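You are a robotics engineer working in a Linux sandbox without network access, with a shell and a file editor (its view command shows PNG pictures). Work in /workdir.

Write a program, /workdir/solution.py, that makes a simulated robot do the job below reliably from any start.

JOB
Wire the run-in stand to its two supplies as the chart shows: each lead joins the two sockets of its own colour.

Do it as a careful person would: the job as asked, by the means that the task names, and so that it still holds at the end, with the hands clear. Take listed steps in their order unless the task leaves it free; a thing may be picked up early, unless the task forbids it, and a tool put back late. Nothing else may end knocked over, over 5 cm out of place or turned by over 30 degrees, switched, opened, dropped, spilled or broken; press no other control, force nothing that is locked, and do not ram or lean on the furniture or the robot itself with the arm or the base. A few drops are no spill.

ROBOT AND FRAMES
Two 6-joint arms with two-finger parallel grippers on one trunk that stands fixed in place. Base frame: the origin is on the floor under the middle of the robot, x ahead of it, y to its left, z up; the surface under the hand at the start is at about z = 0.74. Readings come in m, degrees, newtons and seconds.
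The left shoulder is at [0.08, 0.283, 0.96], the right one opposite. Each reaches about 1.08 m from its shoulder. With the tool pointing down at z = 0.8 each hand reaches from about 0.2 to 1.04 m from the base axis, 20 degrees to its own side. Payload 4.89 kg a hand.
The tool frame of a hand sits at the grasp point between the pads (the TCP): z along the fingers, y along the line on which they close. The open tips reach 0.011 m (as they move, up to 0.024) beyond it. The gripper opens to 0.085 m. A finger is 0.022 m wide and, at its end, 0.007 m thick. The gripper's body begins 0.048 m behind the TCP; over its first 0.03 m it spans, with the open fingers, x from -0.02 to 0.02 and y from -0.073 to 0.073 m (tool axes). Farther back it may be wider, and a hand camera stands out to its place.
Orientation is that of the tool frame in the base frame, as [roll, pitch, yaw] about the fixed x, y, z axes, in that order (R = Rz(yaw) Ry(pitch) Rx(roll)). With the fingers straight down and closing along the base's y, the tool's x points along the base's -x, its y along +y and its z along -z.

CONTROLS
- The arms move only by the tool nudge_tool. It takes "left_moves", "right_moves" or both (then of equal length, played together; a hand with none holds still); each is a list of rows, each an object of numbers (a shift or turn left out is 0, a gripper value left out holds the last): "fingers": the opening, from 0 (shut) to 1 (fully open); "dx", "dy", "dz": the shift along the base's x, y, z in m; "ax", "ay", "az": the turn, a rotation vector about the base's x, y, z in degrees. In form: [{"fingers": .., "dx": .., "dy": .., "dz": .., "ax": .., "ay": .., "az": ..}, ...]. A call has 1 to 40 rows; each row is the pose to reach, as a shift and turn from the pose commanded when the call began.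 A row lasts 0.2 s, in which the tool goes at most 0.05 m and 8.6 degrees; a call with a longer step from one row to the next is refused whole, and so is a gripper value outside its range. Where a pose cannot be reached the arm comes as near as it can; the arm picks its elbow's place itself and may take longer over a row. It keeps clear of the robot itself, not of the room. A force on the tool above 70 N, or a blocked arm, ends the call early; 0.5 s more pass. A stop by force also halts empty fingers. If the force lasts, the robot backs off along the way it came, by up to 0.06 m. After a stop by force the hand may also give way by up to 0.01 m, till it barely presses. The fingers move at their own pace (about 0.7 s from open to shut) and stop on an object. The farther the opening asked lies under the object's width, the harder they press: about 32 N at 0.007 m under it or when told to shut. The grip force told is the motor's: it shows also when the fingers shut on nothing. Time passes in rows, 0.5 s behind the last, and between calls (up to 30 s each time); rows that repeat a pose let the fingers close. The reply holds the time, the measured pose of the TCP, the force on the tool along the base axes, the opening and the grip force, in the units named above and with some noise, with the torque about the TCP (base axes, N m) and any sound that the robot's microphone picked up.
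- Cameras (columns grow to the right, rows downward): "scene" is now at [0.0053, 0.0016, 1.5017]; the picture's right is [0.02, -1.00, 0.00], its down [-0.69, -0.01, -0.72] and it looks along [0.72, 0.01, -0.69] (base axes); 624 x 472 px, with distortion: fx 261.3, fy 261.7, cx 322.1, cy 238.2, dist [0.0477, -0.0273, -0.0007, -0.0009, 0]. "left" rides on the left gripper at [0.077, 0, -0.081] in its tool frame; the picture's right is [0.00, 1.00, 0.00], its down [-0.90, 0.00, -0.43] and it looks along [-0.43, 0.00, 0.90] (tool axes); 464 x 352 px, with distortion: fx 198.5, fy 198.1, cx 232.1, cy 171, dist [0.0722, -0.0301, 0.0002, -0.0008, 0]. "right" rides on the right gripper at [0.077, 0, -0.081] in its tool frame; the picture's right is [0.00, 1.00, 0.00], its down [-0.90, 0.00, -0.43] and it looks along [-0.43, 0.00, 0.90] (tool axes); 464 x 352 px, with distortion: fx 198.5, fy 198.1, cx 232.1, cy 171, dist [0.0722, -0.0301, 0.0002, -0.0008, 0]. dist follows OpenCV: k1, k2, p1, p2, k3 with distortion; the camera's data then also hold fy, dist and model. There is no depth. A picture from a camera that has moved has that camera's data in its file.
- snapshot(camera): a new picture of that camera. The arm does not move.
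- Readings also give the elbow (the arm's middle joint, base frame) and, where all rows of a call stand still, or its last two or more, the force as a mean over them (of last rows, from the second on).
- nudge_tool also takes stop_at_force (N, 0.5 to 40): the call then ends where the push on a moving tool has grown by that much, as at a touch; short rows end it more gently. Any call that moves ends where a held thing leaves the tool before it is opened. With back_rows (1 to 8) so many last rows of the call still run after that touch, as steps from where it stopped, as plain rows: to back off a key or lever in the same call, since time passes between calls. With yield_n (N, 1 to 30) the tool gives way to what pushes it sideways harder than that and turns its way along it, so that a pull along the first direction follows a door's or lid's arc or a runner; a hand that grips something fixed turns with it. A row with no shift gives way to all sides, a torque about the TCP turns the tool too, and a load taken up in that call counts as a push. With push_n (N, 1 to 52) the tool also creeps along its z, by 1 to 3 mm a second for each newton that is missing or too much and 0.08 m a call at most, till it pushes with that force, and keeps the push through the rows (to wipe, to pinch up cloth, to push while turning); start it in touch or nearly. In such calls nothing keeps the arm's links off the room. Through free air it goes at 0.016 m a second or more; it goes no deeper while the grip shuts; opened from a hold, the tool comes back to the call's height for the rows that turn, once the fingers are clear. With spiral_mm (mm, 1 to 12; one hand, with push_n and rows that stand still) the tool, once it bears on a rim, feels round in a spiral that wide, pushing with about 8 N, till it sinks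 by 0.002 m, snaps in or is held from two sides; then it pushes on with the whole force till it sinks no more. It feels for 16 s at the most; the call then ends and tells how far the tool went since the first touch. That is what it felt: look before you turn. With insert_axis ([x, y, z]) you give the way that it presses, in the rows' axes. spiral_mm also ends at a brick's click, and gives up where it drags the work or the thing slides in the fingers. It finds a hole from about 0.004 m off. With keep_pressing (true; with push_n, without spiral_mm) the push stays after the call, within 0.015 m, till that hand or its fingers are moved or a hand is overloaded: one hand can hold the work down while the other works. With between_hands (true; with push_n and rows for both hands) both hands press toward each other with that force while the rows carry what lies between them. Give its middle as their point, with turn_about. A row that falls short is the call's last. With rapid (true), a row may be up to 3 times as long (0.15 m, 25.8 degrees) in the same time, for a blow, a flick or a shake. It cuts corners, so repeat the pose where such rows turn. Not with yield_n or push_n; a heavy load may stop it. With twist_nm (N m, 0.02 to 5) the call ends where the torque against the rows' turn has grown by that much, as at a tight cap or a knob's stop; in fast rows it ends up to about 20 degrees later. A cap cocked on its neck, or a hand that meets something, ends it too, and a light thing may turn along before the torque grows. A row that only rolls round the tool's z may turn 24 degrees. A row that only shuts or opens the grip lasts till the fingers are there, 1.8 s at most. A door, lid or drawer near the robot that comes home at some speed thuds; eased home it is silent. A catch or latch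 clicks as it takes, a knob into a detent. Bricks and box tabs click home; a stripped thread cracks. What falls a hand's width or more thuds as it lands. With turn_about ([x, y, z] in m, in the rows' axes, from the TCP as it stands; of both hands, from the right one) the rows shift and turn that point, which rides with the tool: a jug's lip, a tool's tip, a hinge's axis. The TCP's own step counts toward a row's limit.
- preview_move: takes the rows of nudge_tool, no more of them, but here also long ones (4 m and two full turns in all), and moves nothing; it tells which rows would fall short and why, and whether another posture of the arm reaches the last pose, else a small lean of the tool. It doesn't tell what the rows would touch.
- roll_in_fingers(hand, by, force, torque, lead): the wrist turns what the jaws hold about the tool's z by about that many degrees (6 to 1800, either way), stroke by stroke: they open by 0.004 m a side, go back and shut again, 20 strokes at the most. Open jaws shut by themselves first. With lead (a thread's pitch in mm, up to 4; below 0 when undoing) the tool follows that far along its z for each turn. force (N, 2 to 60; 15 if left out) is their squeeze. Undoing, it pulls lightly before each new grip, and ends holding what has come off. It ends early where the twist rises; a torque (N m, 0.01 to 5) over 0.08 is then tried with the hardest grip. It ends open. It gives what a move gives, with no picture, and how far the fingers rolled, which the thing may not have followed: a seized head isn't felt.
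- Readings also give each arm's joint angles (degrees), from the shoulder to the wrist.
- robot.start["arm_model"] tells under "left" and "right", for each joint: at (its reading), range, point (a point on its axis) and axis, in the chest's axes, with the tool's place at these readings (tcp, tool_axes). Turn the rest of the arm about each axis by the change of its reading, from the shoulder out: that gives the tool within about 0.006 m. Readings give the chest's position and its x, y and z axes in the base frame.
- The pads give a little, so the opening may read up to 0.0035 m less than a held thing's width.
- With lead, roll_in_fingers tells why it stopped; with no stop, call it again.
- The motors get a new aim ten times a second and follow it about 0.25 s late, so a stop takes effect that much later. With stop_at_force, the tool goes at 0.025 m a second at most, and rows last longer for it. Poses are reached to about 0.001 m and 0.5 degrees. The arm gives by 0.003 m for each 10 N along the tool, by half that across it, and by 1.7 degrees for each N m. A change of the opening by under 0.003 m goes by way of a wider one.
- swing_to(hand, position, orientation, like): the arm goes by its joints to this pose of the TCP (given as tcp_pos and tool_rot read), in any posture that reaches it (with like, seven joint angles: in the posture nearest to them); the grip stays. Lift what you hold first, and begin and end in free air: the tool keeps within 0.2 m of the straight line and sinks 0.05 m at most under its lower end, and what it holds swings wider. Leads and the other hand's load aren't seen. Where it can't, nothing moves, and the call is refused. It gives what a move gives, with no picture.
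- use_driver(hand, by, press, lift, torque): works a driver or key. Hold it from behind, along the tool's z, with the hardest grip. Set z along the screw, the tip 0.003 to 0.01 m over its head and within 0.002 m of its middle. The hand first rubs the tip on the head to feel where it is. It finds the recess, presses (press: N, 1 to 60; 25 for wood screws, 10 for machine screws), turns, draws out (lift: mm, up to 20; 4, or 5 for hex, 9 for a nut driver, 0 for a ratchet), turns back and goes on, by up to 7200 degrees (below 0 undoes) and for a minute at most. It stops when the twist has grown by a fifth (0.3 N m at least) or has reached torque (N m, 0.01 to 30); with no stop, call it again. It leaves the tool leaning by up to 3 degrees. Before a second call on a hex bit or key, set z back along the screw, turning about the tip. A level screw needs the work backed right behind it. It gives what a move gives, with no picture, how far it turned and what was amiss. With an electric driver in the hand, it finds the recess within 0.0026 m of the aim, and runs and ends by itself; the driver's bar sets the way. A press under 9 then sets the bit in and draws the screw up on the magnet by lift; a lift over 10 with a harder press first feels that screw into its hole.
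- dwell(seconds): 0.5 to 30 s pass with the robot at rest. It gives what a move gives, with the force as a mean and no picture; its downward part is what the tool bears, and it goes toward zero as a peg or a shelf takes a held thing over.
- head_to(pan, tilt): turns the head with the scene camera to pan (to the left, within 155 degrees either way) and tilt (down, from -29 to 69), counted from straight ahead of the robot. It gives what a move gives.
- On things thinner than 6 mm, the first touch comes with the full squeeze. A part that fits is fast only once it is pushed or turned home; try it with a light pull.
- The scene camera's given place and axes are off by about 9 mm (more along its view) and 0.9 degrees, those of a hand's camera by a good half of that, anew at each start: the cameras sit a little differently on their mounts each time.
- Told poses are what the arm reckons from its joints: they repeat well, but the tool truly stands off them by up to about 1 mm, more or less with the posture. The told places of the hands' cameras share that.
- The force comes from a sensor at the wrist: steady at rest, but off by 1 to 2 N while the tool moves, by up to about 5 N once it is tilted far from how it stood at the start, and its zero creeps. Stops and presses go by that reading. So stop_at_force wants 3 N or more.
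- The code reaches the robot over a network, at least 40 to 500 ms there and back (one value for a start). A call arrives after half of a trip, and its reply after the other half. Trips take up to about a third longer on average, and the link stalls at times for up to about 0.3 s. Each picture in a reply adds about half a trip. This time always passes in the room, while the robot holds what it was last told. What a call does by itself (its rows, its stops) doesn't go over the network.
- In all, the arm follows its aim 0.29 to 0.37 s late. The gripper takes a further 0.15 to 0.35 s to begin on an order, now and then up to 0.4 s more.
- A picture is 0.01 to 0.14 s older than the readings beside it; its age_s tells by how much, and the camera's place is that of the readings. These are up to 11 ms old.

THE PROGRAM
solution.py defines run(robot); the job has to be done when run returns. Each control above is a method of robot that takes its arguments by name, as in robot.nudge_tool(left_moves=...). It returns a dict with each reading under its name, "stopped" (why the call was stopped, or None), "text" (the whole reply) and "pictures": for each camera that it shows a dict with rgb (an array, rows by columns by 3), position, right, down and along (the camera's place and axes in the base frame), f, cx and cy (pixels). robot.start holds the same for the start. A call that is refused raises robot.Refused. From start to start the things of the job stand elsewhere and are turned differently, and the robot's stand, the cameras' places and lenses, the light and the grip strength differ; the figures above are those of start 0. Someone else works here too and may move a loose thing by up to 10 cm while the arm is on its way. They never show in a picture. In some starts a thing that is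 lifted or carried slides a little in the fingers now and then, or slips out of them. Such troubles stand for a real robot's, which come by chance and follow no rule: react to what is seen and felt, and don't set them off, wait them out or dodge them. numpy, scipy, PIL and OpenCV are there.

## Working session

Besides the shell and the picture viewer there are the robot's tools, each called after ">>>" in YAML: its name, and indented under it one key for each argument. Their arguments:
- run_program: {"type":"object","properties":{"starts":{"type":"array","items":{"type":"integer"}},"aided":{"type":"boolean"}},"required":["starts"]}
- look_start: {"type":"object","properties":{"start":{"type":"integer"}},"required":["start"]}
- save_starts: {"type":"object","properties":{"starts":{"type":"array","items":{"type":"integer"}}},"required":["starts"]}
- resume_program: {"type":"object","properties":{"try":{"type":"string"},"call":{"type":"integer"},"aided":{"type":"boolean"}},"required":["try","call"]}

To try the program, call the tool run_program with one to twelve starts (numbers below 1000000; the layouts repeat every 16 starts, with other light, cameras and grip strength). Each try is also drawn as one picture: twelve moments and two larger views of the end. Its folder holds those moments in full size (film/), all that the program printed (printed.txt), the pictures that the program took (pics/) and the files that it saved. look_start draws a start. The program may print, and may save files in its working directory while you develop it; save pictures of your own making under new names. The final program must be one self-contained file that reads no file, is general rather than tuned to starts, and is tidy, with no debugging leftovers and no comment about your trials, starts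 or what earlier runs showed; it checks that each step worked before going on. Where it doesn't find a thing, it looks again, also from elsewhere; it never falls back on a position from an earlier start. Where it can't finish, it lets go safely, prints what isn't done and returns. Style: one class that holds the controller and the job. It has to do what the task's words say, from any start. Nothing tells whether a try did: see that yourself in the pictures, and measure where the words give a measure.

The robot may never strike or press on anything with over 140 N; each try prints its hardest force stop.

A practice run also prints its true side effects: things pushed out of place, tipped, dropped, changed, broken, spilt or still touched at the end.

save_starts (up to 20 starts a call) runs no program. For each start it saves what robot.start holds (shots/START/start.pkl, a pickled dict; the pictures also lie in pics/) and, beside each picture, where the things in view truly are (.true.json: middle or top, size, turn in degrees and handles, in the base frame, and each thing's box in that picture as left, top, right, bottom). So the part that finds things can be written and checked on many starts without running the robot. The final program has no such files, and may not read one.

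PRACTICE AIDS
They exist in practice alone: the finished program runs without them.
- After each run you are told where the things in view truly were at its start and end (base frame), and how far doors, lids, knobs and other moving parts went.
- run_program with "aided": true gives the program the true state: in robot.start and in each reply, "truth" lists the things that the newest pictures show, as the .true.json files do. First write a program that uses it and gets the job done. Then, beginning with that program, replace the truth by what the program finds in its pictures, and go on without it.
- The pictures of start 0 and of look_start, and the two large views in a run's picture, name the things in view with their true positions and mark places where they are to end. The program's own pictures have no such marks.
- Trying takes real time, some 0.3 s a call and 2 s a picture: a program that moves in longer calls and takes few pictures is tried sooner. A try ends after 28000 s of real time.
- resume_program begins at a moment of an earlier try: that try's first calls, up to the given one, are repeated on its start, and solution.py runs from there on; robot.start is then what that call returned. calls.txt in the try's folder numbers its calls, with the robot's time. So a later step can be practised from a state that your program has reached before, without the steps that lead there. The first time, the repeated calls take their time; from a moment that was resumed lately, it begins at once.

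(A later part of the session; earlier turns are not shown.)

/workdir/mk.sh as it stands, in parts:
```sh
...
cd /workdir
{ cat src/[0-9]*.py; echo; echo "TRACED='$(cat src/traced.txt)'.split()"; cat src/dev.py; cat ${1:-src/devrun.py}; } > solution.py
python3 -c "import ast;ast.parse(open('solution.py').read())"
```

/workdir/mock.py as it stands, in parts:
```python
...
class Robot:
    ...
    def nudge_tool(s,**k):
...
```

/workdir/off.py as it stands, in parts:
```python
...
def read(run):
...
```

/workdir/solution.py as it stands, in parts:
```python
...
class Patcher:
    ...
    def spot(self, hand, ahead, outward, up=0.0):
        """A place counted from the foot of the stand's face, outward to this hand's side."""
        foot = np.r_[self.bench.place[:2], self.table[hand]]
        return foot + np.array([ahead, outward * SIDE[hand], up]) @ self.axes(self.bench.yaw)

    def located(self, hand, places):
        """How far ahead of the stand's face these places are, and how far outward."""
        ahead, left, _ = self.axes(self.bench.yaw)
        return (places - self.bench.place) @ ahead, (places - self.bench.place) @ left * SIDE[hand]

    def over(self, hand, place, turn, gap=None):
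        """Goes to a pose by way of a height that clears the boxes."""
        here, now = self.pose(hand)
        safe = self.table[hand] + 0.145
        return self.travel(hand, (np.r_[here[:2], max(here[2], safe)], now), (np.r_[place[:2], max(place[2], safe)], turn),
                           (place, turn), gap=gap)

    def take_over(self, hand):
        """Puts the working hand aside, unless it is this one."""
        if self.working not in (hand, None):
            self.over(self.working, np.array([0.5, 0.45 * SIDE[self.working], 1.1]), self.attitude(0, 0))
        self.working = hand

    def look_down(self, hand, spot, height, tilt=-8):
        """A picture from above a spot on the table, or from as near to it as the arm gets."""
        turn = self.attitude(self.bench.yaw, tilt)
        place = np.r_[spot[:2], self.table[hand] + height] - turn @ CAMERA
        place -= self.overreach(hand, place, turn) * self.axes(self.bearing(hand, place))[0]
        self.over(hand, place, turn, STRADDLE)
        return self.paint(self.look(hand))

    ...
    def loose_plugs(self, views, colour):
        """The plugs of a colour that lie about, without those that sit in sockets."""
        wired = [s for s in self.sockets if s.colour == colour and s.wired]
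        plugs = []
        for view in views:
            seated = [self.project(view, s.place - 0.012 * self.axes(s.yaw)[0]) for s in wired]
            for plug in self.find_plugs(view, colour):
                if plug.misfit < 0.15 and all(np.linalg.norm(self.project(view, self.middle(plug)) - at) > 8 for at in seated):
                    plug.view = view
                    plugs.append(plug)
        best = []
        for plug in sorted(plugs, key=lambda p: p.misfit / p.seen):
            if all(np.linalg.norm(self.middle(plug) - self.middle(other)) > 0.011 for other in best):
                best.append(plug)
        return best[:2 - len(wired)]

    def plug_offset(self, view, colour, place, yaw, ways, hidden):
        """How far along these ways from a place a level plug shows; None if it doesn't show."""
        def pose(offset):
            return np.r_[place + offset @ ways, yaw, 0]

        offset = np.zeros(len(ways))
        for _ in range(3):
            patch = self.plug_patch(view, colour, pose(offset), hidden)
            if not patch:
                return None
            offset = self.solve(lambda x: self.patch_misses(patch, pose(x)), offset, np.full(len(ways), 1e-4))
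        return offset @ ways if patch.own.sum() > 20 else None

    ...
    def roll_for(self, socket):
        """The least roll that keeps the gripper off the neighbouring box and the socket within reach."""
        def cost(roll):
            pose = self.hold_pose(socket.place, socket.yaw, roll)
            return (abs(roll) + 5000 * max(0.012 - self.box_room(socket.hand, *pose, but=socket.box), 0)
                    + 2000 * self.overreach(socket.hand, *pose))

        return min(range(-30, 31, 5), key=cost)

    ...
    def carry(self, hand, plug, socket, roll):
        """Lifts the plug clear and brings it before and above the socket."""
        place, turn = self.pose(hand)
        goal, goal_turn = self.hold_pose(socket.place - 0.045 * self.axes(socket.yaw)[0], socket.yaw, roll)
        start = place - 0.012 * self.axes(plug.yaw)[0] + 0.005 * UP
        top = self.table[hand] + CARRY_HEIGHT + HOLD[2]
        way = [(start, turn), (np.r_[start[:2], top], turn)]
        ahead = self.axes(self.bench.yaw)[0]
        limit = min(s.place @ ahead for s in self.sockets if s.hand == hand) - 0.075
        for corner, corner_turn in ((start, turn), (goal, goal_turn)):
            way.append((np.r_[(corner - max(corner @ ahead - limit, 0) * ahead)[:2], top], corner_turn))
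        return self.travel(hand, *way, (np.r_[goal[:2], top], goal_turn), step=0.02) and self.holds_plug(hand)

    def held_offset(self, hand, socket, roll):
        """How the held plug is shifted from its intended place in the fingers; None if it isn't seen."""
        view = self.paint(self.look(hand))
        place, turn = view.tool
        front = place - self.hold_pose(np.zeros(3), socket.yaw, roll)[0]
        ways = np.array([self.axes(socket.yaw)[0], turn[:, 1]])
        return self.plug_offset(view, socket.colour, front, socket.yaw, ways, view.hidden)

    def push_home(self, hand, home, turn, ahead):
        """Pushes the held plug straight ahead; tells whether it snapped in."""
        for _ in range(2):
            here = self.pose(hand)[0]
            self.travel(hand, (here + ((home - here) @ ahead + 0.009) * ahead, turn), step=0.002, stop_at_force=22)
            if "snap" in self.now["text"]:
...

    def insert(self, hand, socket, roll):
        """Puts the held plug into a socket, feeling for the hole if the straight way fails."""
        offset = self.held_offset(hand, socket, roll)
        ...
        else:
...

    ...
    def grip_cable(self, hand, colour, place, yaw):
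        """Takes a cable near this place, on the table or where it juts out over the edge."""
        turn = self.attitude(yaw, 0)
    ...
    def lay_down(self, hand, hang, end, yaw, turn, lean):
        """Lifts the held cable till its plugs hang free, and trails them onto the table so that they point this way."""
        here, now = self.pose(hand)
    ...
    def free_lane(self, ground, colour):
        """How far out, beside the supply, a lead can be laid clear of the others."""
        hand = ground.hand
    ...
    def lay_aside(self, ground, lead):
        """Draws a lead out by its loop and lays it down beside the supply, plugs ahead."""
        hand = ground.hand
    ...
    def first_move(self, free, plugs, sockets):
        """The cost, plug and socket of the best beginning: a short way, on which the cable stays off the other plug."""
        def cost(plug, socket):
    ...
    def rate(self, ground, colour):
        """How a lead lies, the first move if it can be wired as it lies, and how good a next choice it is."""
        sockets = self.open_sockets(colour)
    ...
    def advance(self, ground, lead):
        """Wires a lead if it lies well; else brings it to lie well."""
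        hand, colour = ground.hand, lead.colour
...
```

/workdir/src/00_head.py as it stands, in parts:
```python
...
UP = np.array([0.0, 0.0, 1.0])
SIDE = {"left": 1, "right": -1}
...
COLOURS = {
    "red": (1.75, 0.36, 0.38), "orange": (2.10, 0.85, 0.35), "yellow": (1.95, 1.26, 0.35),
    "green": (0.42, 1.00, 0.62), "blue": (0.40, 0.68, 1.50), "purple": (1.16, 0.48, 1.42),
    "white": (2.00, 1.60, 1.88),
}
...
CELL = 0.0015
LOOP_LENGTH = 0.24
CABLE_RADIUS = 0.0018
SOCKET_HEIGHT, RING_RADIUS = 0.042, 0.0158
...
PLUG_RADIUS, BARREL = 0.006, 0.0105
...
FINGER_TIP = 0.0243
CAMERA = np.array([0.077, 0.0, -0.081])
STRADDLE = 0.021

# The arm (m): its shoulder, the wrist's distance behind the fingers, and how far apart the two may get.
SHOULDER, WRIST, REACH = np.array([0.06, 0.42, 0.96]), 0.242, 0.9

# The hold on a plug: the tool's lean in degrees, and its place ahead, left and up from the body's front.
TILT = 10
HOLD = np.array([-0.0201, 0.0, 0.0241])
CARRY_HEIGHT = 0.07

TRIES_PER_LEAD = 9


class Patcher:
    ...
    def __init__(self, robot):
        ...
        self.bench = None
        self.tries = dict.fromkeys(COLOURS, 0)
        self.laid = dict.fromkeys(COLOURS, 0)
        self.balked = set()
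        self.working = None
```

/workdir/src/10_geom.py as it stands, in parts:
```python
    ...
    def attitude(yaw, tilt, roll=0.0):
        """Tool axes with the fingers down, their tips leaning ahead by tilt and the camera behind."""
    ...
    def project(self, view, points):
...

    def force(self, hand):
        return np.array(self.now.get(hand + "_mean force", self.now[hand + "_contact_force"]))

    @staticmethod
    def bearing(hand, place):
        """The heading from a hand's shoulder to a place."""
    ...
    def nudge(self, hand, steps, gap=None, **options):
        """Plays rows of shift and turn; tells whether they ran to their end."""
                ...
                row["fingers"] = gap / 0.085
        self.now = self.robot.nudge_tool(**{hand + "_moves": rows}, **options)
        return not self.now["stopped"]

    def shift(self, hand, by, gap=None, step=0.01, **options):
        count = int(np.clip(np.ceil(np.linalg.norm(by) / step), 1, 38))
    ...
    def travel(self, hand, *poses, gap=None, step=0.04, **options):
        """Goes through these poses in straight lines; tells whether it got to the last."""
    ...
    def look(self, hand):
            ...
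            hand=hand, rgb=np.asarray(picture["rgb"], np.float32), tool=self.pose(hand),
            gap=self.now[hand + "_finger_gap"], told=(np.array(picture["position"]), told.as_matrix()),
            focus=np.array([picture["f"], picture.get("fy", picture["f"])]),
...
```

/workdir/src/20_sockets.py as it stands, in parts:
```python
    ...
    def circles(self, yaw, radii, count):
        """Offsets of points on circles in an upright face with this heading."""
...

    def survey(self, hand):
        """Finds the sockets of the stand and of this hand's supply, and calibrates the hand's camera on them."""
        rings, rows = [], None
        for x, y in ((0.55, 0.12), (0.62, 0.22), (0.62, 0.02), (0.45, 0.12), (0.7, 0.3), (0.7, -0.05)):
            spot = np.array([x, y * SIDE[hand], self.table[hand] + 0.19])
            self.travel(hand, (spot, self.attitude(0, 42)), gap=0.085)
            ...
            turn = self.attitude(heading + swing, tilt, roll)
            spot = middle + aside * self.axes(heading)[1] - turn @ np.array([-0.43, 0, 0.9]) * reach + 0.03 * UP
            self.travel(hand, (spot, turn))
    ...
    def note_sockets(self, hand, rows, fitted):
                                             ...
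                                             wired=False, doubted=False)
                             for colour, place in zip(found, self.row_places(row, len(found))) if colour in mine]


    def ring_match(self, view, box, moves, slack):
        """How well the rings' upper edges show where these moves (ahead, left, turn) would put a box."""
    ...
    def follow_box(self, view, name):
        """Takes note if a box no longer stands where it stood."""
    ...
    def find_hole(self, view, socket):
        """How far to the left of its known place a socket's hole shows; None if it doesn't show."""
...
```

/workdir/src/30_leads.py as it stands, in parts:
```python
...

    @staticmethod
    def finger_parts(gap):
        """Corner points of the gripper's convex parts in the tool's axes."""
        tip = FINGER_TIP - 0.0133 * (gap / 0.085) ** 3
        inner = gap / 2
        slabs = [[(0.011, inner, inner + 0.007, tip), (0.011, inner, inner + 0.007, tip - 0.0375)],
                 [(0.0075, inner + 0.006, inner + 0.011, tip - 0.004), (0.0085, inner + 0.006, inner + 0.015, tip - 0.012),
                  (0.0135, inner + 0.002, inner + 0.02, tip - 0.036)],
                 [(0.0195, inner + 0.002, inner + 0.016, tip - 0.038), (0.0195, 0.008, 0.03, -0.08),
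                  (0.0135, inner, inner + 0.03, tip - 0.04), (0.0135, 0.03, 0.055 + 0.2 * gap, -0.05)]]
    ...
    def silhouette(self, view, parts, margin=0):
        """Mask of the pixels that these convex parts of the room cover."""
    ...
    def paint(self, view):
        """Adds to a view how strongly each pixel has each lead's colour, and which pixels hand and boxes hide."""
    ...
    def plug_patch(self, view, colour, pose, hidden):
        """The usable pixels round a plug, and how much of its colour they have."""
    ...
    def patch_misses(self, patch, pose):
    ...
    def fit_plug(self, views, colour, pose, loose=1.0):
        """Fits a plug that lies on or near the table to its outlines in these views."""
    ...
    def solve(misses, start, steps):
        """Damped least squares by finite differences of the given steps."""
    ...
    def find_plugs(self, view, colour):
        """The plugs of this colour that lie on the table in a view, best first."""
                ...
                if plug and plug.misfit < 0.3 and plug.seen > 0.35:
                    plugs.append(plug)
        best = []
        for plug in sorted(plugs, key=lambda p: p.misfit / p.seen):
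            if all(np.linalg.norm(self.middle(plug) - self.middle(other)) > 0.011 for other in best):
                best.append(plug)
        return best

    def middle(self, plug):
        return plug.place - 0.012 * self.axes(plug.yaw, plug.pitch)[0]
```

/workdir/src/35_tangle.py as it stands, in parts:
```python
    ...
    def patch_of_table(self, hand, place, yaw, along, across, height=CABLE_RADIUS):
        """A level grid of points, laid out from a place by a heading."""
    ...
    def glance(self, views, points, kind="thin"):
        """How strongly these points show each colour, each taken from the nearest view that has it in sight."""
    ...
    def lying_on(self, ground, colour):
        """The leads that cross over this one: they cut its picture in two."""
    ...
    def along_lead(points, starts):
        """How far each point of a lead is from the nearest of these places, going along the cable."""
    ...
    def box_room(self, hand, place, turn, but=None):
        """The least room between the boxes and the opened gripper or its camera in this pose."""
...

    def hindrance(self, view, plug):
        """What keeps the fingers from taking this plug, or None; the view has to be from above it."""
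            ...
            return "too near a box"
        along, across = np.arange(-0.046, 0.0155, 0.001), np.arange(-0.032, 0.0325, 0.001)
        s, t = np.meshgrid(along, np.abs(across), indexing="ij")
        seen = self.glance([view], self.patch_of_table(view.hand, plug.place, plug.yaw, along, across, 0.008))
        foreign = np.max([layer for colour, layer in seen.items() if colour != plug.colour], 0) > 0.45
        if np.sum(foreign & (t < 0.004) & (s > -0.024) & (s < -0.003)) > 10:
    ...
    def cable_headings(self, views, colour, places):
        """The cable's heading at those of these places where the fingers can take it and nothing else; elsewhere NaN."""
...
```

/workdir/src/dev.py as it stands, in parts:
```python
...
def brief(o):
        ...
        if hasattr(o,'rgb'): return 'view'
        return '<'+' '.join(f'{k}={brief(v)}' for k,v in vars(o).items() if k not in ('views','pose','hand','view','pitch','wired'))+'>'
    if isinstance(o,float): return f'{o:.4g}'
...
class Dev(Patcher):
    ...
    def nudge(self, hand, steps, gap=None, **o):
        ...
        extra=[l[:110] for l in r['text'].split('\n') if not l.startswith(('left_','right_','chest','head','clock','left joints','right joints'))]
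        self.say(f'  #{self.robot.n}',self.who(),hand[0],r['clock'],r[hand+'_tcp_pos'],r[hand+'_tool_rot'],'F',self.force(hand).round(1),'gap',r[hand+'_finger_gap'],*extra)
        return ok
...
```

View /workdir/tmp/a.png

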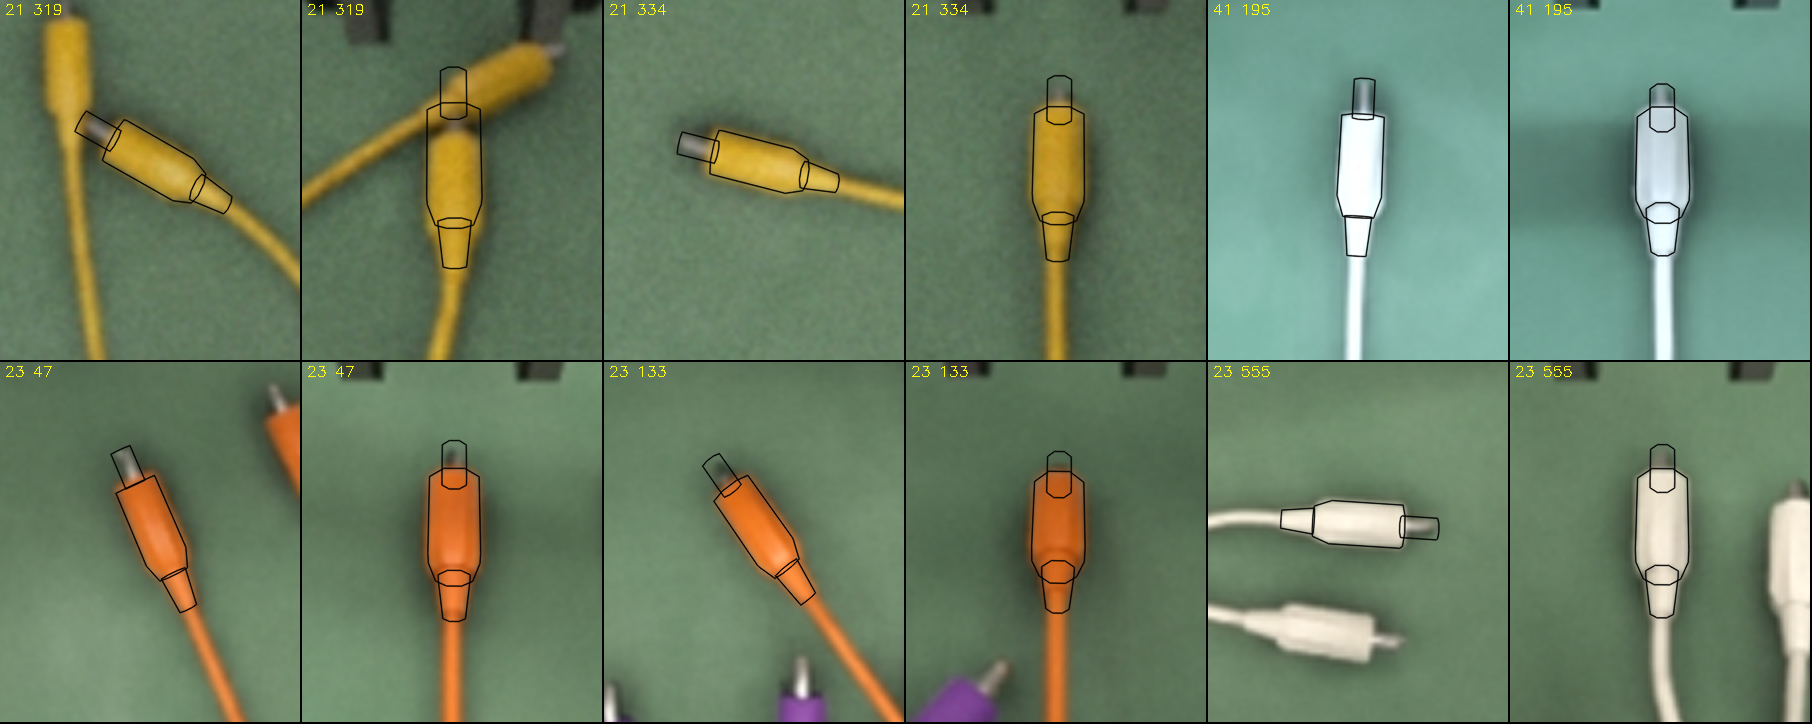

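```bash
cd /workdir && cp -r src src_v2 && python3 - <<'EOF'
import re
def sub(path, old, new, count=1):
    s=open(path).read()
    assert s.count(old)>=1, (path, old)
    if count==1: assert s.count(old)==1, (path, old, s.count(old))
    open(path,'w').write(s.replace(old,new))

H='src/00_head.py'
sub(H,'''# The arm (m): its shoulder, the wrist's distance behind the fingers, and how far apart the two may get.
SHOULDER, WRIST, REACH = np.array([0.06, 0.42, 0.96]), 0.242, 0.9
''','''# The arm (m): its shoulder, the wrist's distance behind the fingers, and how near and how far apart the two may get.
SHOULDER, WRIST = np.array([0.06, 0.42, 0.96]), 0.242
FOLD, REACH = 0.31, 0.9
''')
sub(H,'''HOLD = np.array([-0.0201, 0.0, 0.0241])
CARRY_HEIGHT = 0.07

TRIES_PER_LEAD = 9
''','''HOLD = np.array([-0.0201, 0.0, 0.0215])
CARRY_HEIGHT = 0.07

TRIES_PER_LEAD, ROUNDS = 16, 90
''')
sub(H,'''        self.tries = dict.fromkeys(COLOURS, 0)
        self.laid = dict.fromkeys(COLOURS, 0)
        self.balked = set()
        self.working = None
''','''        self.records = {colour: SimpleNamespace(tries=0, laid=0, tows=0, misses=0, balked=False, bad_holds=[])
                        for colour in COLOURS}
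        self.shaken = set()
        self.working = "right"
''')

G='src/10_geom.py'
sub(G,'''    @staticmethod
    def overreach(hand, place, turn):
        """By how much this pose would stretch the arm too far."""
        return max(np.linalg.norm(place - WRIST * turn[:, 2] - SHOULDER * (1, SIDE[hand], 1)) - REACH, 0)
''','''    @staticmethod
    def overreach(hand, place, turn):
        """By how much this pose would stretch the arm too far; below zero, by how much it would fold it too tightly."""
        stretch = np.linalg.norm(place - WRIST * turn[:, 2] - SHOULDER * (1, SIDE[hand], 1))
        return stretch - np.clip(stretch, FOLD, REACH)

    def within_reach(self, hand, place, turn):
        return place - self.overreach(hand, place, turn) * self.axes(self.bearing(hand, place))[0]
''')
sub(G,'''        self.now = self.robot.nudge_tool(**{hand + "_moves": rows}, **options)
''','''        self.now = self.robot.nudge_tool(**{hand + "_moves": rows}, **options)
        if self.heard("pop"):
            self.shaken = set(SIDE)
''')
sub(G,'''    def force(self, hand):
        return np.array(self.now.get(hand + "_mean force", self.now[hand + "_contact_force"]))
''','''    def gap(self, hand):
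        return self.now[hand + "_finger_gap"]

    def heard(self, sound):
        return sound in self.now["text"]
''')
sub(G,'gap=self.now[hand + "_finger_gap"], told','gap=self.gap(hand), told')

S='src/20_sockets.py'
sub(S,'''    def survey(self, hand):
        """Finds the sockets of the stand and of this hand's supply, and calibrates the hand's camera on them."""
        rings, rows = [], None
''','''    def survey(self, hand, closer):
        """Finds the sockets of the stand and of this hand's supply, and calibrates the hand's camera on them."""
        self.take_over(hand)
        rings = []
''')
sub(S,'''self.table[hand] + 0.19])''','''self.table[hand] + 0.19 - closer])''')
sub(S,'''np.array([-0.43, 0, 0.9]) * reach + 0.03 * UP''','''np.array([-0.43, 0, 0.9]) * (reach - closer) + 0.03 * UP''')
sub(S,'''if colour in mine]


''','''if colour in mine]

''')

T='src/35_tangle.py'
sub(T,'''    def hindrance(self, view, plug):''','''    def surroundings(self, view, plug):
        """The colours round a plug on a grid, with each cell's distance ahead of the body's front and from its axis."""
        along, across = np.arange(-0.046, 0.0155, 0.001), np.arange(-0.032, 0.0325, 0.001)
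        seen = self.glance([view], self.patch_of_table(view.hand, plug.place, plug.yaw, along, across, 0.008))
        return (seen, *np.meshgrid(along, np.abs(across), indexing="ij"))

    def tip_clearance(self, view, plug):
        """How far above the table the fingertips have to stay beside a plug: higher where a cable runs there."""
        seen, s, t = self.surroundings(view, plug)
        under_tips = (np.max(list(seen.values()), 0) > 0.3) & (t > 0.0085) & (t < 0.021) & (s > -0.031) & (s < -0.002)
        return 2 * CABLE_RADIUS + 0.001 if under_tips.sum() > 4 else 0.0016

    def hindrance(self, view, plug):''')
sub(T,'''        along, across = np.arange(-0.046, 0.0155, 0.001), np.arange(-0.032, 0.0325, 0.001)
        s, t = np.meshgrid(along, np.abs(across), indexing="ij")
        seen = self.glance([view], self.patch_of_table(view.hand, plug.place, plug.yaw, along, across, 0.008))
        foreign''','''        seen, s, t = self.surroundings(view, plug)
        foreign''')
D='src/dev.py'
sub(D,"self.force(hand).round(1)","np.round(r[hand+'_contact_force'],1)")
EOF
cat > src/40_job.py <<'EOF'

    # ---------------------------------------------------------------- looking about

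    def spot(self, hand, ahead, outward, up=0.0):
        """A place counted from the foot of the stand's face, outward to this hand's side."""
        foot = np.r_[self.bench.place[:2], self.table[hand]]
        return foot + np.array([ahead, outward * SIDE[hand], up]) @ self.axes(self.bench.yaw)

    def located(self, hand, places):
        """How far ahead of the stand's face these places are, and how far outward."""
        ahead, left, _ = self.axes(self.bench.yaw)
        return (places - self.bench.place) @ ahead, (places - self.bench.place) @ left * SIDE[hand]

    def over(self, hand, place, turn, gap=None):
        """Goes to a pose by way of a height that clears the boxes."""
        here, now = self.pose(hand)
        safe = self.table[hand] + 0.145
        rise = self.within_reach(hand, np.r_[here[:2], max(here[2], safe)], now)
        return self.travel(hand, (rise, now), (np.r_[place[:2], max(place[2], safe)], turn), (place, turn), gap=gap)

    def take_over(self, hand):
        """Puts the working hand aside, unless it is this one."""
        if self.working not in (hand, None):
            self.over(self.working, np.array([0.5, 0.45 * SIDE[self.working], 1.1]), self.attitude(0, 0))
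        self.working = hand

    def look_down(self, hand, spot, height, tilt=-8, yaw=None):
        """A picture from above a spot on the table, or from as near to it as the arm gets."""
        turn = self.attitude(self.bench.yaw if yaw is None else yaw, tilt)
        place = np.r_[spot[:2], self.table[hand] + height] - turn @ CAMERA
        self.over(hand, self.within_reach(hand, place, turn), turn, STRADDLE)
        return self.paint(self.look(hand))

    def scan(self, hand, colours):
        """Pictures of this hand's half of the table; from more places if a lead is missing or keeps giving trouble."""
        def views(*spots):
            return [self.look_down(hand, self.spot(hand, ahead, outward), 0.3) for ahead, outward in spots]

        ground = self.ground(views((-0.14, 0.1), (-0.33, 0.1), (-0.33, 0.38), (-0.14, 0.38)))
        if any(not ground.masks[colour].any() or self.records[colour].tries % 4 == 3 for colour in colours):
            ground = self.ground(ground.views + views((-0.03, 0.48), (-0.1, 0.24), (-0.2, -0.1)))
        return ground

    def loose_plugs(self, views, colour):
        """The plugs of a colour that lie about, without those that sit in sockets."""
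        wired = self.sockets_of(colour, wired=True)
        plugs = []
        for view in views:
            seated = [self.project(view, s.place - 0.012 * self.axes(s.yaw)[0]) for s in wired]
            for plug in self.find_plugs(view, colour):
                pixel = self.project(view, self.middle(plug))
                if plug.misfit < 0.15 and all(np.linalg.norm(pixel - at) > 8 for at in seated):
                    plug.view = view
                    plugs.append(plug)
        return self.distinct(plugs)[:2 - len(wired)]

    def plug_offset(self, view, colour, place, yaw, ways, hidden):
        """How far along these ways from a place a level plug shows; None if it doesn't show."""
        def pose(offset):
            return np.r_[place + offset @ ways, yaw, 0]

        offset = np.zeros(len(ways))
        for _ in range(3):
            patch = self.plug_patch(view, colour, pose(offset), hidden)
            if not patch:
                return None
            offset = self.solve(lambda x: self.patch_misses(patch, pose(x)), offset, np.full(len(ways), 1e-4))
        return offset @ ways if patch.own.sum() > 20 else None

    def looks_seated(self, view, socket):
        """Whether a plug of the socket's colour shows in it, and doesn't stick out."""
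        ahead = self.axes(socket.yaw)[:1]
        ring = self.silhouette(view, [socket.place + self.circles(socket.yaw, [RING_RADIUS], 16)[0]], 1)
        offset = self.plug_offset(view, socket.colour, socket.place, socket.yaw, ahead, view.fingers | ring)
        return offset is not None and abs(offset @ ahead[0]) < 0.0055

    def inspect(self, hand):
        """Looks whether the boxes have moved and the plugs still sit home, and feels for those in doubt."""
        view = self.look_down(hand, self.spot(hand, -0.1, 0.15), 0.25, 15)
        for name in (hand, "stand"):
            self.follow_box(view, name)
        doubtful = [s for s in self.sockets if s.hand == hand and s.wired
                    and (hand in self.shaken or not self.looks_seated(view, s))]
        self.shaken.discard(hand)
        for socket in doubtful:
            self.reseat(socket)

    # ---------------------------------------------------------------- handling a plug

    def hold_pose(self, place, yaw, pitch=0.0, roll=0.0):
        """The tool's pose when it holds a plug that has this place, heading and rise, rolled about the plug's axis."""
        axes = self.axes(yaw, pitch)
        spin = self.spin(axes[0], roll)
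        return place + spin @ (HOLD @ axes), spin @ self.attitude(yaw, TILT + pitch)

    def roll_for(self, socket):
        """The least roll that keeps the gripper off the neighbouring box and the socket within reach."""
        def cost(roll):
            pose = self.hold_pose(socket.place, socket.yaw, roll=roll)
            return (abs(roll) + 5000 * max(0.012 - self.box_room(socket.hand, *pose, but=socket.box), 0)
                    + 2000 * self.overreach(socket.hand, *pose))

        return min(range(-30, 31, 5), key=cost)

    def grip_plug(self, hand):
        self.shift(hand, np.zeros(3), gap=0.0)
        return self.holds_plug(hand)

    def holds_plug(self, hand):
        return 0.0105 < self.gap(hand) < 0.0135

    def let_go(self, hand):
        self.shift(hand, np.zeros(3), gap=STRADDLE)
        place, turn = self.pose(hand)
        self.travel(hand, (place - 0.035 * turn[:, 2], turn), step=0.015)

    def size_up(self, top, plug):
        """Goes above a plug and measures how it lies; one that seems tipped or propped up is seen from the side too."""
        hand = top.hand
        rest = self.table[hand] + PLUG_RADIUS
        place, turn = self.hold_pose(plug.place, plug.yaw)
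        if not self.over(hand, place + 0.068 * UP, turn, STRADDLE):
            return None
        views = [top, self.paint(self.look(hand))]
        level, free = (self.fit_plug(views, plug.colour, plug.pose, loose) for loose in (1, 5))
        if not level or level.misfit > 0.2 or level.seen < 0.5:
            return None
        if free and (abs(free.pitch) > 4 or abs(free.place[2] - rest) > 0.0025):
            sides = [self.middle(level) + side * self.axes(level.yaw)[1] for side in (-0.16, 0.16)]
            side = min(sides, key=lambda at: np.linalg.norm(at - self.spot(hand, -0.25, 0.25)))
            views.insert(0, self.look_down(hand, side, 0.24, yaw=level.yaw))
            if not self.over(hand, place + 0.068 * UP, turn):
                return None
            flat, free = (self.fit_plug(views, plug.colour, level.pose, loose) for loose in (0.1, 5))
            if flat and free and free.misfit < 0.9 * flat.misfit and abs(free.pitch) < 35:
                free.place[2] = max(free.place[2], rest - 0.0003)
                return free
        level.place[2], level.pitch = rest, 0.0
        return level

    def pick(self, hand, plug):
        """Takes a plug by its body; gives it as last seen, with how far short of the full depth it is held, or None."""
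        top = self.look_down(hand, self.middle(plug), 0.24)
        plug = min(self.loose_plugs([top], plug.colour), key=lambda p: np.linalg.norm(p.place - plug.place), default=None)
        plug = plug and not self.hindrance(top, plug) and self.size_up(top, plug)
        if not plug:
            return None
        full, turn = self.hold_pose(plug.place, plug.yaw, plug.pitch)
        lowest = min((full + turn @ (x, 0, FINGER_TIP))[2] for x in (-0.011, 0.011))
        place = full + max(self.table[hand] + self.tip_clearance(top, plug) - lowest, 0) * UP
        if self.travel(hand, (place + 0.018 * UP, turn), step=0.02):
            self.shift(hand, place - self.pose(hand)[0], step=0.004, stop_at_force=5)
            plug.short = self.pose(hand)[0][2] - full[2]
            if plug.short < 0.005 and self.grip_plug(hand):
                return plug
        self.let_go(hand)
        return None

    def carry(self, hand, plug, socket, roll):
        """Lifts the plug clear and brings it before and above the socket."""
        place, turn = self.pose(hand)
        goal, goal_turn = self.hold_pose(socket.place - 0.045 * self.axes(socket.yaw)[0], socket.yaw, roll=roll)
        start = place - 0.012 * self.axes(plug.yaw)[0] + 0.008 * UP
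        top = self.table[hand] + CARRY_HEIGHT + HOLD[2]
        way = [(start, turn), (np.r_[start[:2], top], turn)]
        ahead = self.axes(self.bench.yaw)[0]
        limit = min(s.place @ ahead for s in self.sockets if s.hand == hand) - 0.075
        for corner, corner_turn in ((start, turn), (goal, goal_turn)):
            way.append((np.r_[(corner - max(corner @ ahead - limit, 0) * ahead)[:2], top], corner_turn))
        return self.travel(hand, *way, (np.r_[goal[:2], top], goal_turn), step=0.02) and self.holds_plug(hand)

    def held_offset(self, hand, plug, socket, roll):
        """How the held plug is shifted from its intended place in the fingers; None if it isn't seen."""
        view = self.paint(self.look(hand))
        place, turn = view.tool
        ahead = self.axes(socket.yaw)[0]
        low = -plug.short * self.spin(ahead, roll) @ UP
        front = place - self.hold_pose(np.zeros(3), socket.yaw, roll=roll)[0] + low
        offset = self.plug_offset(view, socket.colour, front, socket.yaw, np.array([ahead, turn[:, 1]]), view.hidden)
        return None if offset is None else low + offset

    def push_home(self, hand, home, turn, ahead):
        """Pushes the held plug straight ahead; tells whether it snapped in."""
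        for _ in range(2):
            if self.holds_plug(hand):
                here = self.pose(hand)[0]
                self.travel(hand, (here + ((home - here) @ ahead + 0.009) * ahead, turn), step=0.002, stop_at_force=22)
                if self.heard("snap"):
                    return True
        return False

    def insert(self, hand, plug, socket, roll):
        """Puts the held plug into a socket, feeling for the hole if the straight way fails."""
        offset = self.held_offset(hand, plug, socket, roll)
        if offset is None:
            return False
        ahead, left, _ = self.axes(socket.yaw)
        home, turn = self.hold_pose(socket.place - offset + max(offset @ ahead, 0) * ahead, socket.yaw, roll=roll)
        back = (0.018 + max(offset @ ahead, 0)) * ahead
        self.travel(hand, (home - back, turn), step=0.012)
        aside = self.find_hole(self.look(hand), socket)
        if aside is None and not socket.doubted:
            socket.doubted = True
        else:
            if abs(aside or 0) > 0.0015:
                home = home + aside * left
                self.travel(hand, (home - back, turn))
            if self.push_home(hand, home, turn, ahead):
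                return True
            self.travel(hand, (home - back, turn), step=0.005)
            if self.holds_plug(hand):
                self.shift(hand, 0.012 * ahead, step=0.002, stop_at_force=4)
                self.nudge(hand, np.zeros((3, 6)), push_n=16, spiral_mm=5, insert_axis=ahead.tolist())
                if self.heard("snap") or self.push_home(hand, home, turn, ahead):
                    return True
        self.travel(hand, (home - 0.035 * ahead, turn), step=0.005)
        return False

    def put_back(self, hand, place, yaw):
        """Lays the held plug down here."""
        place, turn = self.hold_pose(place, yaw)
        here, now = self.pose(hand)
        top = self.table[hand] + CARRY_HEIGHT + HOLD[2]
        away = np.r_[here[:2], top] - 0.03 * self.axes(self.bench.yaw)[0]
        self.travel(hand, (away, now), (np.r_[place[:2], top], turn), (place + 0.016 * UP, turn), step=0.02)
        self.shift(hand, -0.013 * UP, step=0.004, stop_at_force=4)

    def plug_in(self, hand, plug, socket):
        """Takes a plug from the table to its socket; tells whether it is in."""
        record = self.records[socket.colour]
        plug = self.pick(hand, plug)
        if not plug:
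            record.balked = True
            return False
        roll = self.roll_for(socket)
        socket.wired = bool(self.carry(hand, plug, socket, roll) and self.insert(hand, plug, socket, roll))
        if not socket.wired and self.gap(hand) > 0.002:
            self.put_back(hand, plug.place, plug.yaw)
            record.misses += 1
            record.balked = record.misses % 2 == 0
        self.let_go(hand)
        return socket.wired

    def grip_seated(self, socket):
        """Takes the plug that is in a socket; gives the tool's pose, or None if the fingers find no plug."""
        hand = socket.hand
        place, turn = self.hold_pose(socket.place - 0.002 * self.axes(socket.yaw)[0], socket.yaw, roll=self.roll_for(socket))
        if (self.over(hand, place - 0.035 * turn[:, 2], turn, STRADDLE)
                and self.travel(hand, (place, turn), step=0.005, stop_at_force=6)):
            socket.wired = self.grip_plug(hand)
            if socket.wired:
                return place, turn
        return None

    def reseat(self, socket):
        """Presses a plug home once more, or finds that it has left its socket."""
        pose = self.grip_seated(socket)
        if pose:
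            self.push_home(socket.hand, *pose, self.axes(socket.yaw)[0])
        self.let_go(socket.hand)

    def unplug(self, socket):
        """Draws a plug out of its socket again and lays it down before it."""
        hand, ahead = socket.hand, self.axes(socket.yaw)[0]
        if self.grip_seated(socket):
            shaken = self.shaken
            self.shift(hand, -0.03 * ahead, step=0.003)
            self.shaken, socket.wired = shaken, False
            self.put_back(hand, np.r_[(socket.place - 0.09 * ahead)[:2], self.table[hand] + 0.018], socket.yaw)
        self.let_go(hand)

    # ---------------------------------------------------------------- handling a cable

    def grip_cable(self, hand, colour, place, yaw):
        """Takes a cable near this place, on the table or where it juts out over the edge."""
        turn = self.attitude(yaw, 0)
        self.records[colour].bad_holds.append(place)
        if not self.over(hand, place + 0.085 * UP, turn, 0.016):
            return False
        view = self.paint(self.look(hand))
        steps = np.arange(-0.01, 0.0101, 0.001)
        places = self.patch_of_table(hand, place, yaw, steps[::4], steps).reshape(-1, 3)
        places = places[~np.isnan(self.cable_headings([view], colour, places))]
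        if not len(places):
            return False
        self.travel(hand, (places.mean(0) + (FINGER_TIP + 0.006) * UP, turn), step=0.02)
        if not self.shift(hand, -0.022 * UP, step=0.002, stop_at_force=3):
            self.shift(hand, 0.0005 * UP)
        self.shift(hand, np.zeros(3), gap=0.0)
        if 0.0012 < self.gap(hand) < 0.0045:
            self.records[colour].bad_holds.clear()
            return True
        self.let_go(hand)
        return False

    def trail(self, hand, hang, end, yaw):
        """The tool's places while it trails a hanging length of lead onto the table, and the share of its lean at each."""
        level = np.r_[end[:2], self.table[hand] + FINGER_TIP]
        return [(level + (hang + 0.05) * UP, 0.5)] + [
            (level + reach * min(hang, LOOP_LENGTH) * self.axes(yaw)[0] + height * hang * UP, share)
            for reach, height, share in ((1.3, 1.12, 0.5), (0.9, 0.94, 0.5), (0.57, 0.69, 0.7), (0.29, 0.41, 1), (0, 0.12, 1))]

    def lay_down(self, hand, hang, end, yaw, turn, lean):
        """Lifts the held cable till its plugs hang free, and trails them onto the table so that they point this way."""
        here, now = self.pose(hand)
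        way = [(place, self.spin(self.axes(yaw)[1], -share * lean) @ turn) for place, share in self.trail(hand, hang, end, yaw)]
        inward = self.axes(self.bench.yaw)[0] * max(-0.29 - self.located(hand, here)[0], 0)
        done = (self.travel(hand, (np.r_[(here + inward)[:2], way[0][0][2]], now), step=0.015)
                and self.travel(hand, *way, step=0.02))
        self.let_go(hand)
        return done

    def free_lane(self, ground, colour):
        """How far out, beside the supply, a lead can be laid clear of the others."""
        hand = ground.hand
        ahead, outward = self.located(hand, self.other_leads(ground, colour))
        weights = np.where(ahead > -0.2, 1, 0.1) * CELL ** 2
        edge = self.located(hand, self.boxes[hand].place)[1] + self.boxes[hand].half
        lanes = np.arange(edge + 0.09, 0.511 if hand == "left" else 0.6, 0.01)
        return min(lanes, default=0.51, key=lambda lane: lane + 500 * weights[np.abs(outward - lane) < 0.06].sum())

    @staticmethod
    def other_leads(ground, colour):
        return ground.points[np.any([mask for name, mask in ground.masks.items() if name != colour], 0)]

    def holds_on(self, ground, lead):
        """A lead's points, its loose end, their distance from that along the cable, and its heading where it can be taken."""
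        own = ground.points[ground.masks[lead.colour]][::3]
        heads = [self.middle(plug) for plug in lead.plugs]
        if not heads:
            seated = [s.place for s in self.sockets_of(lead.colour, wired=True)]
            heads = [own[self.along_lead(own, seated).argmax()] if seated else own[-1]]
        yaws = self.cable_headings(ground.views, lead.colour, own)
        for place in self.records[lead.colour].bad_holds[-3:]:
            yaws[np.linalg.norm(own - place, axis=1) < 0.012] = np.nan
        return own, np.mean(heads, 0), self.along_lead(own, heads), yaws

    def lay_aside(self, ground, lead):
        """Draws a lead out by its loop and lays it down beside the supply, plugs ahead."""
        hand = ground.hand
        own, head, far, yaws = self.holds_on(ground, lead)
        off = np.abs(far - min(far.max(), LOOP_LENGTH))
        k = np.argmin(off + np.isnan(yaws))
        if np.isnan(yaws[k]) or not self.grip_cable(hand, lead.colour, own[k], yaws[k]):
            return False
        here, turn = self.pose(hand)
        x, y, _ = head - own[off.argmin()]
        heading = np.degrees(np.arctan2(y, x))
        draw = np.clip(self.located(hand, here)[0] + 0.33, 0, 0.1)
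        drawn = np.r_[(here - draw * self.axes(heading)[0])[:2], self.table[hand] + FINGER_TIP + 0.03]
        if not self.travel(hand, (drawn, turn), step=0.015):
            self.let_go(hand)
            return False
        square = self.spin(UP, np.clip(self.bench.yaw - heading, -60, 60)) @ turn
        end = self.spot(hand, -0.3, self.free_lane(ground, lead.colour))
        end[0] = max(end[0], SHOULDER[0] + FOLD + WRIST / 2)
        lean = np.degrees(np.arcsin(min((end[0] - SHOULDER[0] - FOLD) / WRIST, 0.7)))
        return self.lay_down(hand, LOOP_LENGTH + off[k], end, self.bench.yaw, square, lean)

    def tow(self, ground, lead):
        """Moves the loose end of a half-wired lead to a clear place, without straining the cable."""
        hand = ground.hand
        seated = self.sockets_of(lead.colour, wired=True)[0].place
        own, head, far, yaws = self.holds_on(ground, lead)
        slack = self.along_lead(own, [seated]) - 0.05
        lifted = np.hypot(np.linalg.norm((own - seated)[:, :2], axis=1), far + 0.075 - SOCKET_HEIGHT)
        fit = ~np.isnan(yaws) & (far > 0.05) & (far < 0.15) & (lifted < slack)
        k = np.argmin(far + ~fit)
        if not fit[k]:
            return False
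        hang = far[k] + 0.025
        heading = yaws[k] + 180 * ((head - own[k]) @ self.axes(yaws[k])[0] < 0)
        others = self.other_leads(ground, lead.colour)[::5]

        def cost(end, yaw):
            plug = end + far[k] * self.axes(yaw)[0]
            ahead, outward = self.located(hand, plug)
            room = np.linalg.norm((others - plug)[:, :2], axis=1).min(initial=0.07)
            return 10 * (max(ahead + 0.12, 0) + max(outward - 0.52, 0)) - room - 0.1 * np.linalg.norm(end - seated)

        choices = [(self.spot(hand, ahead, self.located(hand, seated)[1] + outward), self.bench.yaw + swing * SIDE[hand])
                   for ahead in np.arange(-0.3, -0.14, 0.025) for outward in np.arange(0, 0.26, 0.025) for swing in (30, 60, 90)]
        choices = [choice for choice in choices if all(np.linalg.norm(place - FINGER_TIP * UP - seated) < slack[k]
                                                       for place, _ in self.trail(hand, hang, *choice))]
        if not choices:
            return False
        end, yaw = min(choices, key=lambda choice: cost(*choice))
        by = (yaw - heading + 180) % 360 - 180
        grip = min((yaws[k] - 180, yaws[k], yaws[k] + 180), key=lambda g: max(abs(g), abs(g + by)))
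        if not self.grip_cable(hand, lead.colour, own[k], grip):
            return False
        self.lay_down(hand, hang, end, yaw, self.attitude(grip + by, 0), 0)
        return True

    # ---------------------------------------------------------------- the job

    def sockets_of(self, colour, wired):
        return [s for s in self.sockets if s.colour == colour and s.wired == wired]

    def first_move(self, free, plugs, sockets):
        """The cost, plug and socket of the best beginning: a short way, on which the cable stays off the other plug."""
        def cost(plug, socket):
            total = np.linalg.norm(socket.place - plug.place)
            for other in plugs:
                if other is not plug:
                    ahead, left, _ = self.axes(plug.yaw)
                    bend = socket.place - 0.08 * self.axes(socket.yaw)[0]
                    path = np.r_[np.linspace(socket.place, bend, 10), np.linspace(bend, plug.place - 0.17 * ahead, 30)]
                    nearest = min((path - self.middle(other))[:, :2], key=np.linalg.norm)
                    room = np.linalg.norm(nearest) * np.sign(nearest @ left[:2] * ((plug.place - other.place) @ left))
                    total += 20 * max(0.04 - room, 0)
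            return total

        return min(((cost(plug, socket), plug, socket) for plug in free for socket in sockets), key=lambda move: move[0])

    def rate(self, ground, colour):
        """How a lead lies, the first move if it can be wired as it lies, and how good a next choice it is."""
        record, sockets = self.records[colour], self.sockets_of(colour, wired=False)
        plugs = self.loose_plugs(ground.views, colour)
        free = [plug for plug in plugs if not self.hindrance(plug.view, plug)]
        choosy = len(sockets) == 2 and record.laid < 2 and record.tries < 5
        above = self.lying_on(ground, colour) if choosy else set()
        move = self.first_move(free, plugs, sockets) if free and not above and not record.balked else None
        if move and choosy and not record.laid and (len(free) < 2 or move[0] > 0.33):
            move = None
        loose = {name for name in above if len(self.sockets_of(name, wired=False)) == 2}
        outward = max((self.located(ground.hand, plug.place)[1] for plug in plugs), default=0)
        cost = 100 * len(sockets) + 3 * len(loose) + (not move) - 0.1 * outward
        return SimpleNamespace(colour=colour, plugs=plugs, free=len(free), above=above, loose=loose, move=move, cost=cost)

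    def advance(self, ground, lead):
        """Wires a lead if it lies well; else brings it to lie well."""
        hand, record = ground.hand, self.records[lead.colour]
        seated = self.sockets_of(lead.colour, wired=True)
        record.tries += 1
        record.balked = False
        if lead.move:
            _, plug, socket = lead.move
            if self.plug_in(hand, plug, socket):
                for other in lead.plugs:
                    if other is not plug:
                        self.plug_in(hand, other, self.sockets_of(lead.colour, wired=False)[0])
                        record.balked = False
        elif not ground.masks[lead.colour].any():
            record.tries += 2
        elif not seated:
            record.laid += self.lay_aside(ground, lead)
        elif record.tows < 2 and self.tow(ground, lead):
            record.tows += 1
        else:
            self.unplug(seated[0])
            record.tows, record.balked = 0, True

    def work(self, hand, may_wait):
        """One round: checks what is wired, then advances the uppermost lead. Tells "done", "waiting" or "worked"."""
        self.take_over(hand)
        self.inspect(hand)
        colours = {s.colour for s in self.sockets
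                   if s.hand == hand and not s.wired and self.records[s.colour].tries < TRIES_PER_LEAD}
        if not colours:
            return "done"
        ground = self.scan(hand, colours)
        lead = min((self.rate(ground, colour) for colour in sorted(colours)), key=lambda lead: lead.cost)
        if may_wait and lead.loose - colours:
            return "waiting"
        self.advance(ground, lead)
        return "worked"

    def wire_all(self, hands):
        """Works round by round, till each hand has looked and found nothing left to do."""
        outcome, unchecked = "worked", set(hands)
        for _ in range(ROUNDS):
            if outcome != "worked":
                hands = hands[::-1]
            try:
                outcome = self.work(hands[-1], may_wait=outcome == "worked")
            except (self.robot.Refused, ValueError) as trouble:
                print("A step was broken off:", trouble)
                self.set_down(hands[-1])
                outcome = "worked"
            if outcome == "worked":
                unchecked = set(hands)
            elif outcome == "done":
                unchecked = (unchecked | self.shaken & set(hands)) - {hands[-1]}
                if not unchecked:
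                    return

    def set_down(self, hand):
        """Lowers whatever the hand holds till it bears, and lets it go."""
        if 0.001 < self.gap(hand) < 0.016:
            self.shift(hand, min(self.table[hand] + FINGER_TIP + 0.01 - self.pose(hand)[0][2], 0) * UP, stop_at_force=4)
            self.let_go(hand)

    def run(self):
        hands = [hand for hand in SIDE if any(self.survey(hand, closer) for closer in (0, 0.02, -0.02))]
        if hands:
            self.bench = SimpleNamespace(place=self.boxes["stand"].place, yaw=self.boxes["stand"].yaw)
            self.wire_all(hands)
        self.take_over(None)
        undone = [colour for colour in COLOURS if len(self.sockets_of(colour, wired=True)) < 2]
        print("Not wired: " + ", ".join(undone) if undone else "All leads are wired.")
EOF
python3 - <<'EOF'
def sub(path, old, new):
    s=open(path).read(); assert s.count(old)==1,(path,old); open(path,'w').write(s.replace(old,new))
L='/workdir/src/30_leads.py'
sub(L,'''                    plugs.append(plug)
        best = []
''','''                    plugs.append(plug)
        return self.distinct(plugs)

    def distinct(self, plugs):
        """The best sighting of each plug, best first."""
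        best = []
''')
sub(L,'''plug.pitch)[0]

''','''plug.pitch)[0]
''')
sub('/workdir/src/dev.py',"'hand','view','pitch','wired')","'hand','view','wired')")
EOF
echo "survey pick carry held_offset insert rate hindrance grip_cable free_lane lay_aside lay_down tow plug_in roll_for find_hole box_move reseat unplug grip_seated tip_clearance size_up" > src/traced.txt; cat mock.py | head -60
```

```text
# mock.py RUN [maxcalls]: runs solution.py against stored pictures, to catch coding errors
import sys,os,numpy as np,random
from scipy.spatial.transform import Rotation as R
from off import read
L=read('runs/'+sys.argv[1]);N=int(sys.argv[2]) if len(sys.argv)>2 else 400
random.seed(int(sys.argv[3]) if len(sys.argv)>3 else 0)
class Done(BaseException): pass
class Robot:
    class Refused(Exception): pass
    def __init__(s):
        s.p={'left':np.array([.68,.37,1.0]),'right':np.array([.63,-.28,1.1])};s.r={h:R.from_euler('xyz',[180,0,180],degrees=True) for h in s.p};s.g={h:.085 for h in s.p};s.n=0;s.start=s.reply('')
    def reply(s,t,stop=None):
        d=dict(text=t,stopped=stop,clock=s.n)
        for h in s.p: d.update({h+'_tcp_pos':s.p[h].round(4).tolist(),h+'_tool_rot':s.r[h].as_euler('xyz',degrees=True).round(1).tolist(),h+'_finger_gap':s.g[h],h+'_contact_force':[0,0,0]})
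        s.n+=1
        if s.n>N: raise Done
        return d
    def nudge_tool(s,**k):
        h='left' if 'left_moves' in k else 'right';rows=k[h+'_moves'];assert 1<=len(rows)<=40
        a=np.array([[r[x] for x in('dx','dy','dz','ax','ay','az')] for r in rows]);assert np.isfinite(a).all()
        b=np.vstack([np.zeros(6),a]);assert np.linalg.norm(np.diff(b[:,:3],axis=0),axis=1).max()<=0.05
        q=R.from_rotvec(b[:,3:],degrees=True);assert np.degrees((q[1:]*q[:-1].inv()).magnitude()).max()<=8.6
        s.p[h]=s.p[h]+a[-1,:3];s.r[h]=q[-1]*s.r[h]
        if 'fingers' in rows[-1]:
            g=rows[-1]['fingers']*.085
            s.g[h]=g if g>0 else (0.012 if s.g[h]>0.02 else 0.0027)
        return s.reply('heard: snap' if k.get('stop_at_force')==22 and random.random()<0.5 else '')
    def snapshot(s,camera):
        h=camera
        cost=lambda d:np.linalg.norm(d['tool'][0]-s.p[h])+0.2*(R.from_matrix(d['tool'][1])*s.r[h].inv()).magnitude()+1e-6*d['call']
        d=min((d for d in L if d['cam']==h),key=cost);e,F=d['told']
        return dict(s.reply(''),pictures={h:dict(rgb=d['rgb'],position=e,right=F[:,0],down=F[:,1],along=F[:,2],f=d['focus'][0],fy=d['focus'][1],cx=d['centre'][0],cy=d['centre'][1],dist=d['dist'])})
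src=open('solution.py').read();os.makedirs('tmp/mock',exist_ok=True);os.chdir('tmp/mock')
if os.path.exists('log.pkl'): os.remove('log.pkl')
G={'__name__':'sol'};exec(compile(src,'/workdir/solution.py','exec'),G)
try: G['run'](Robot())
except Done: print('mock ended')
```

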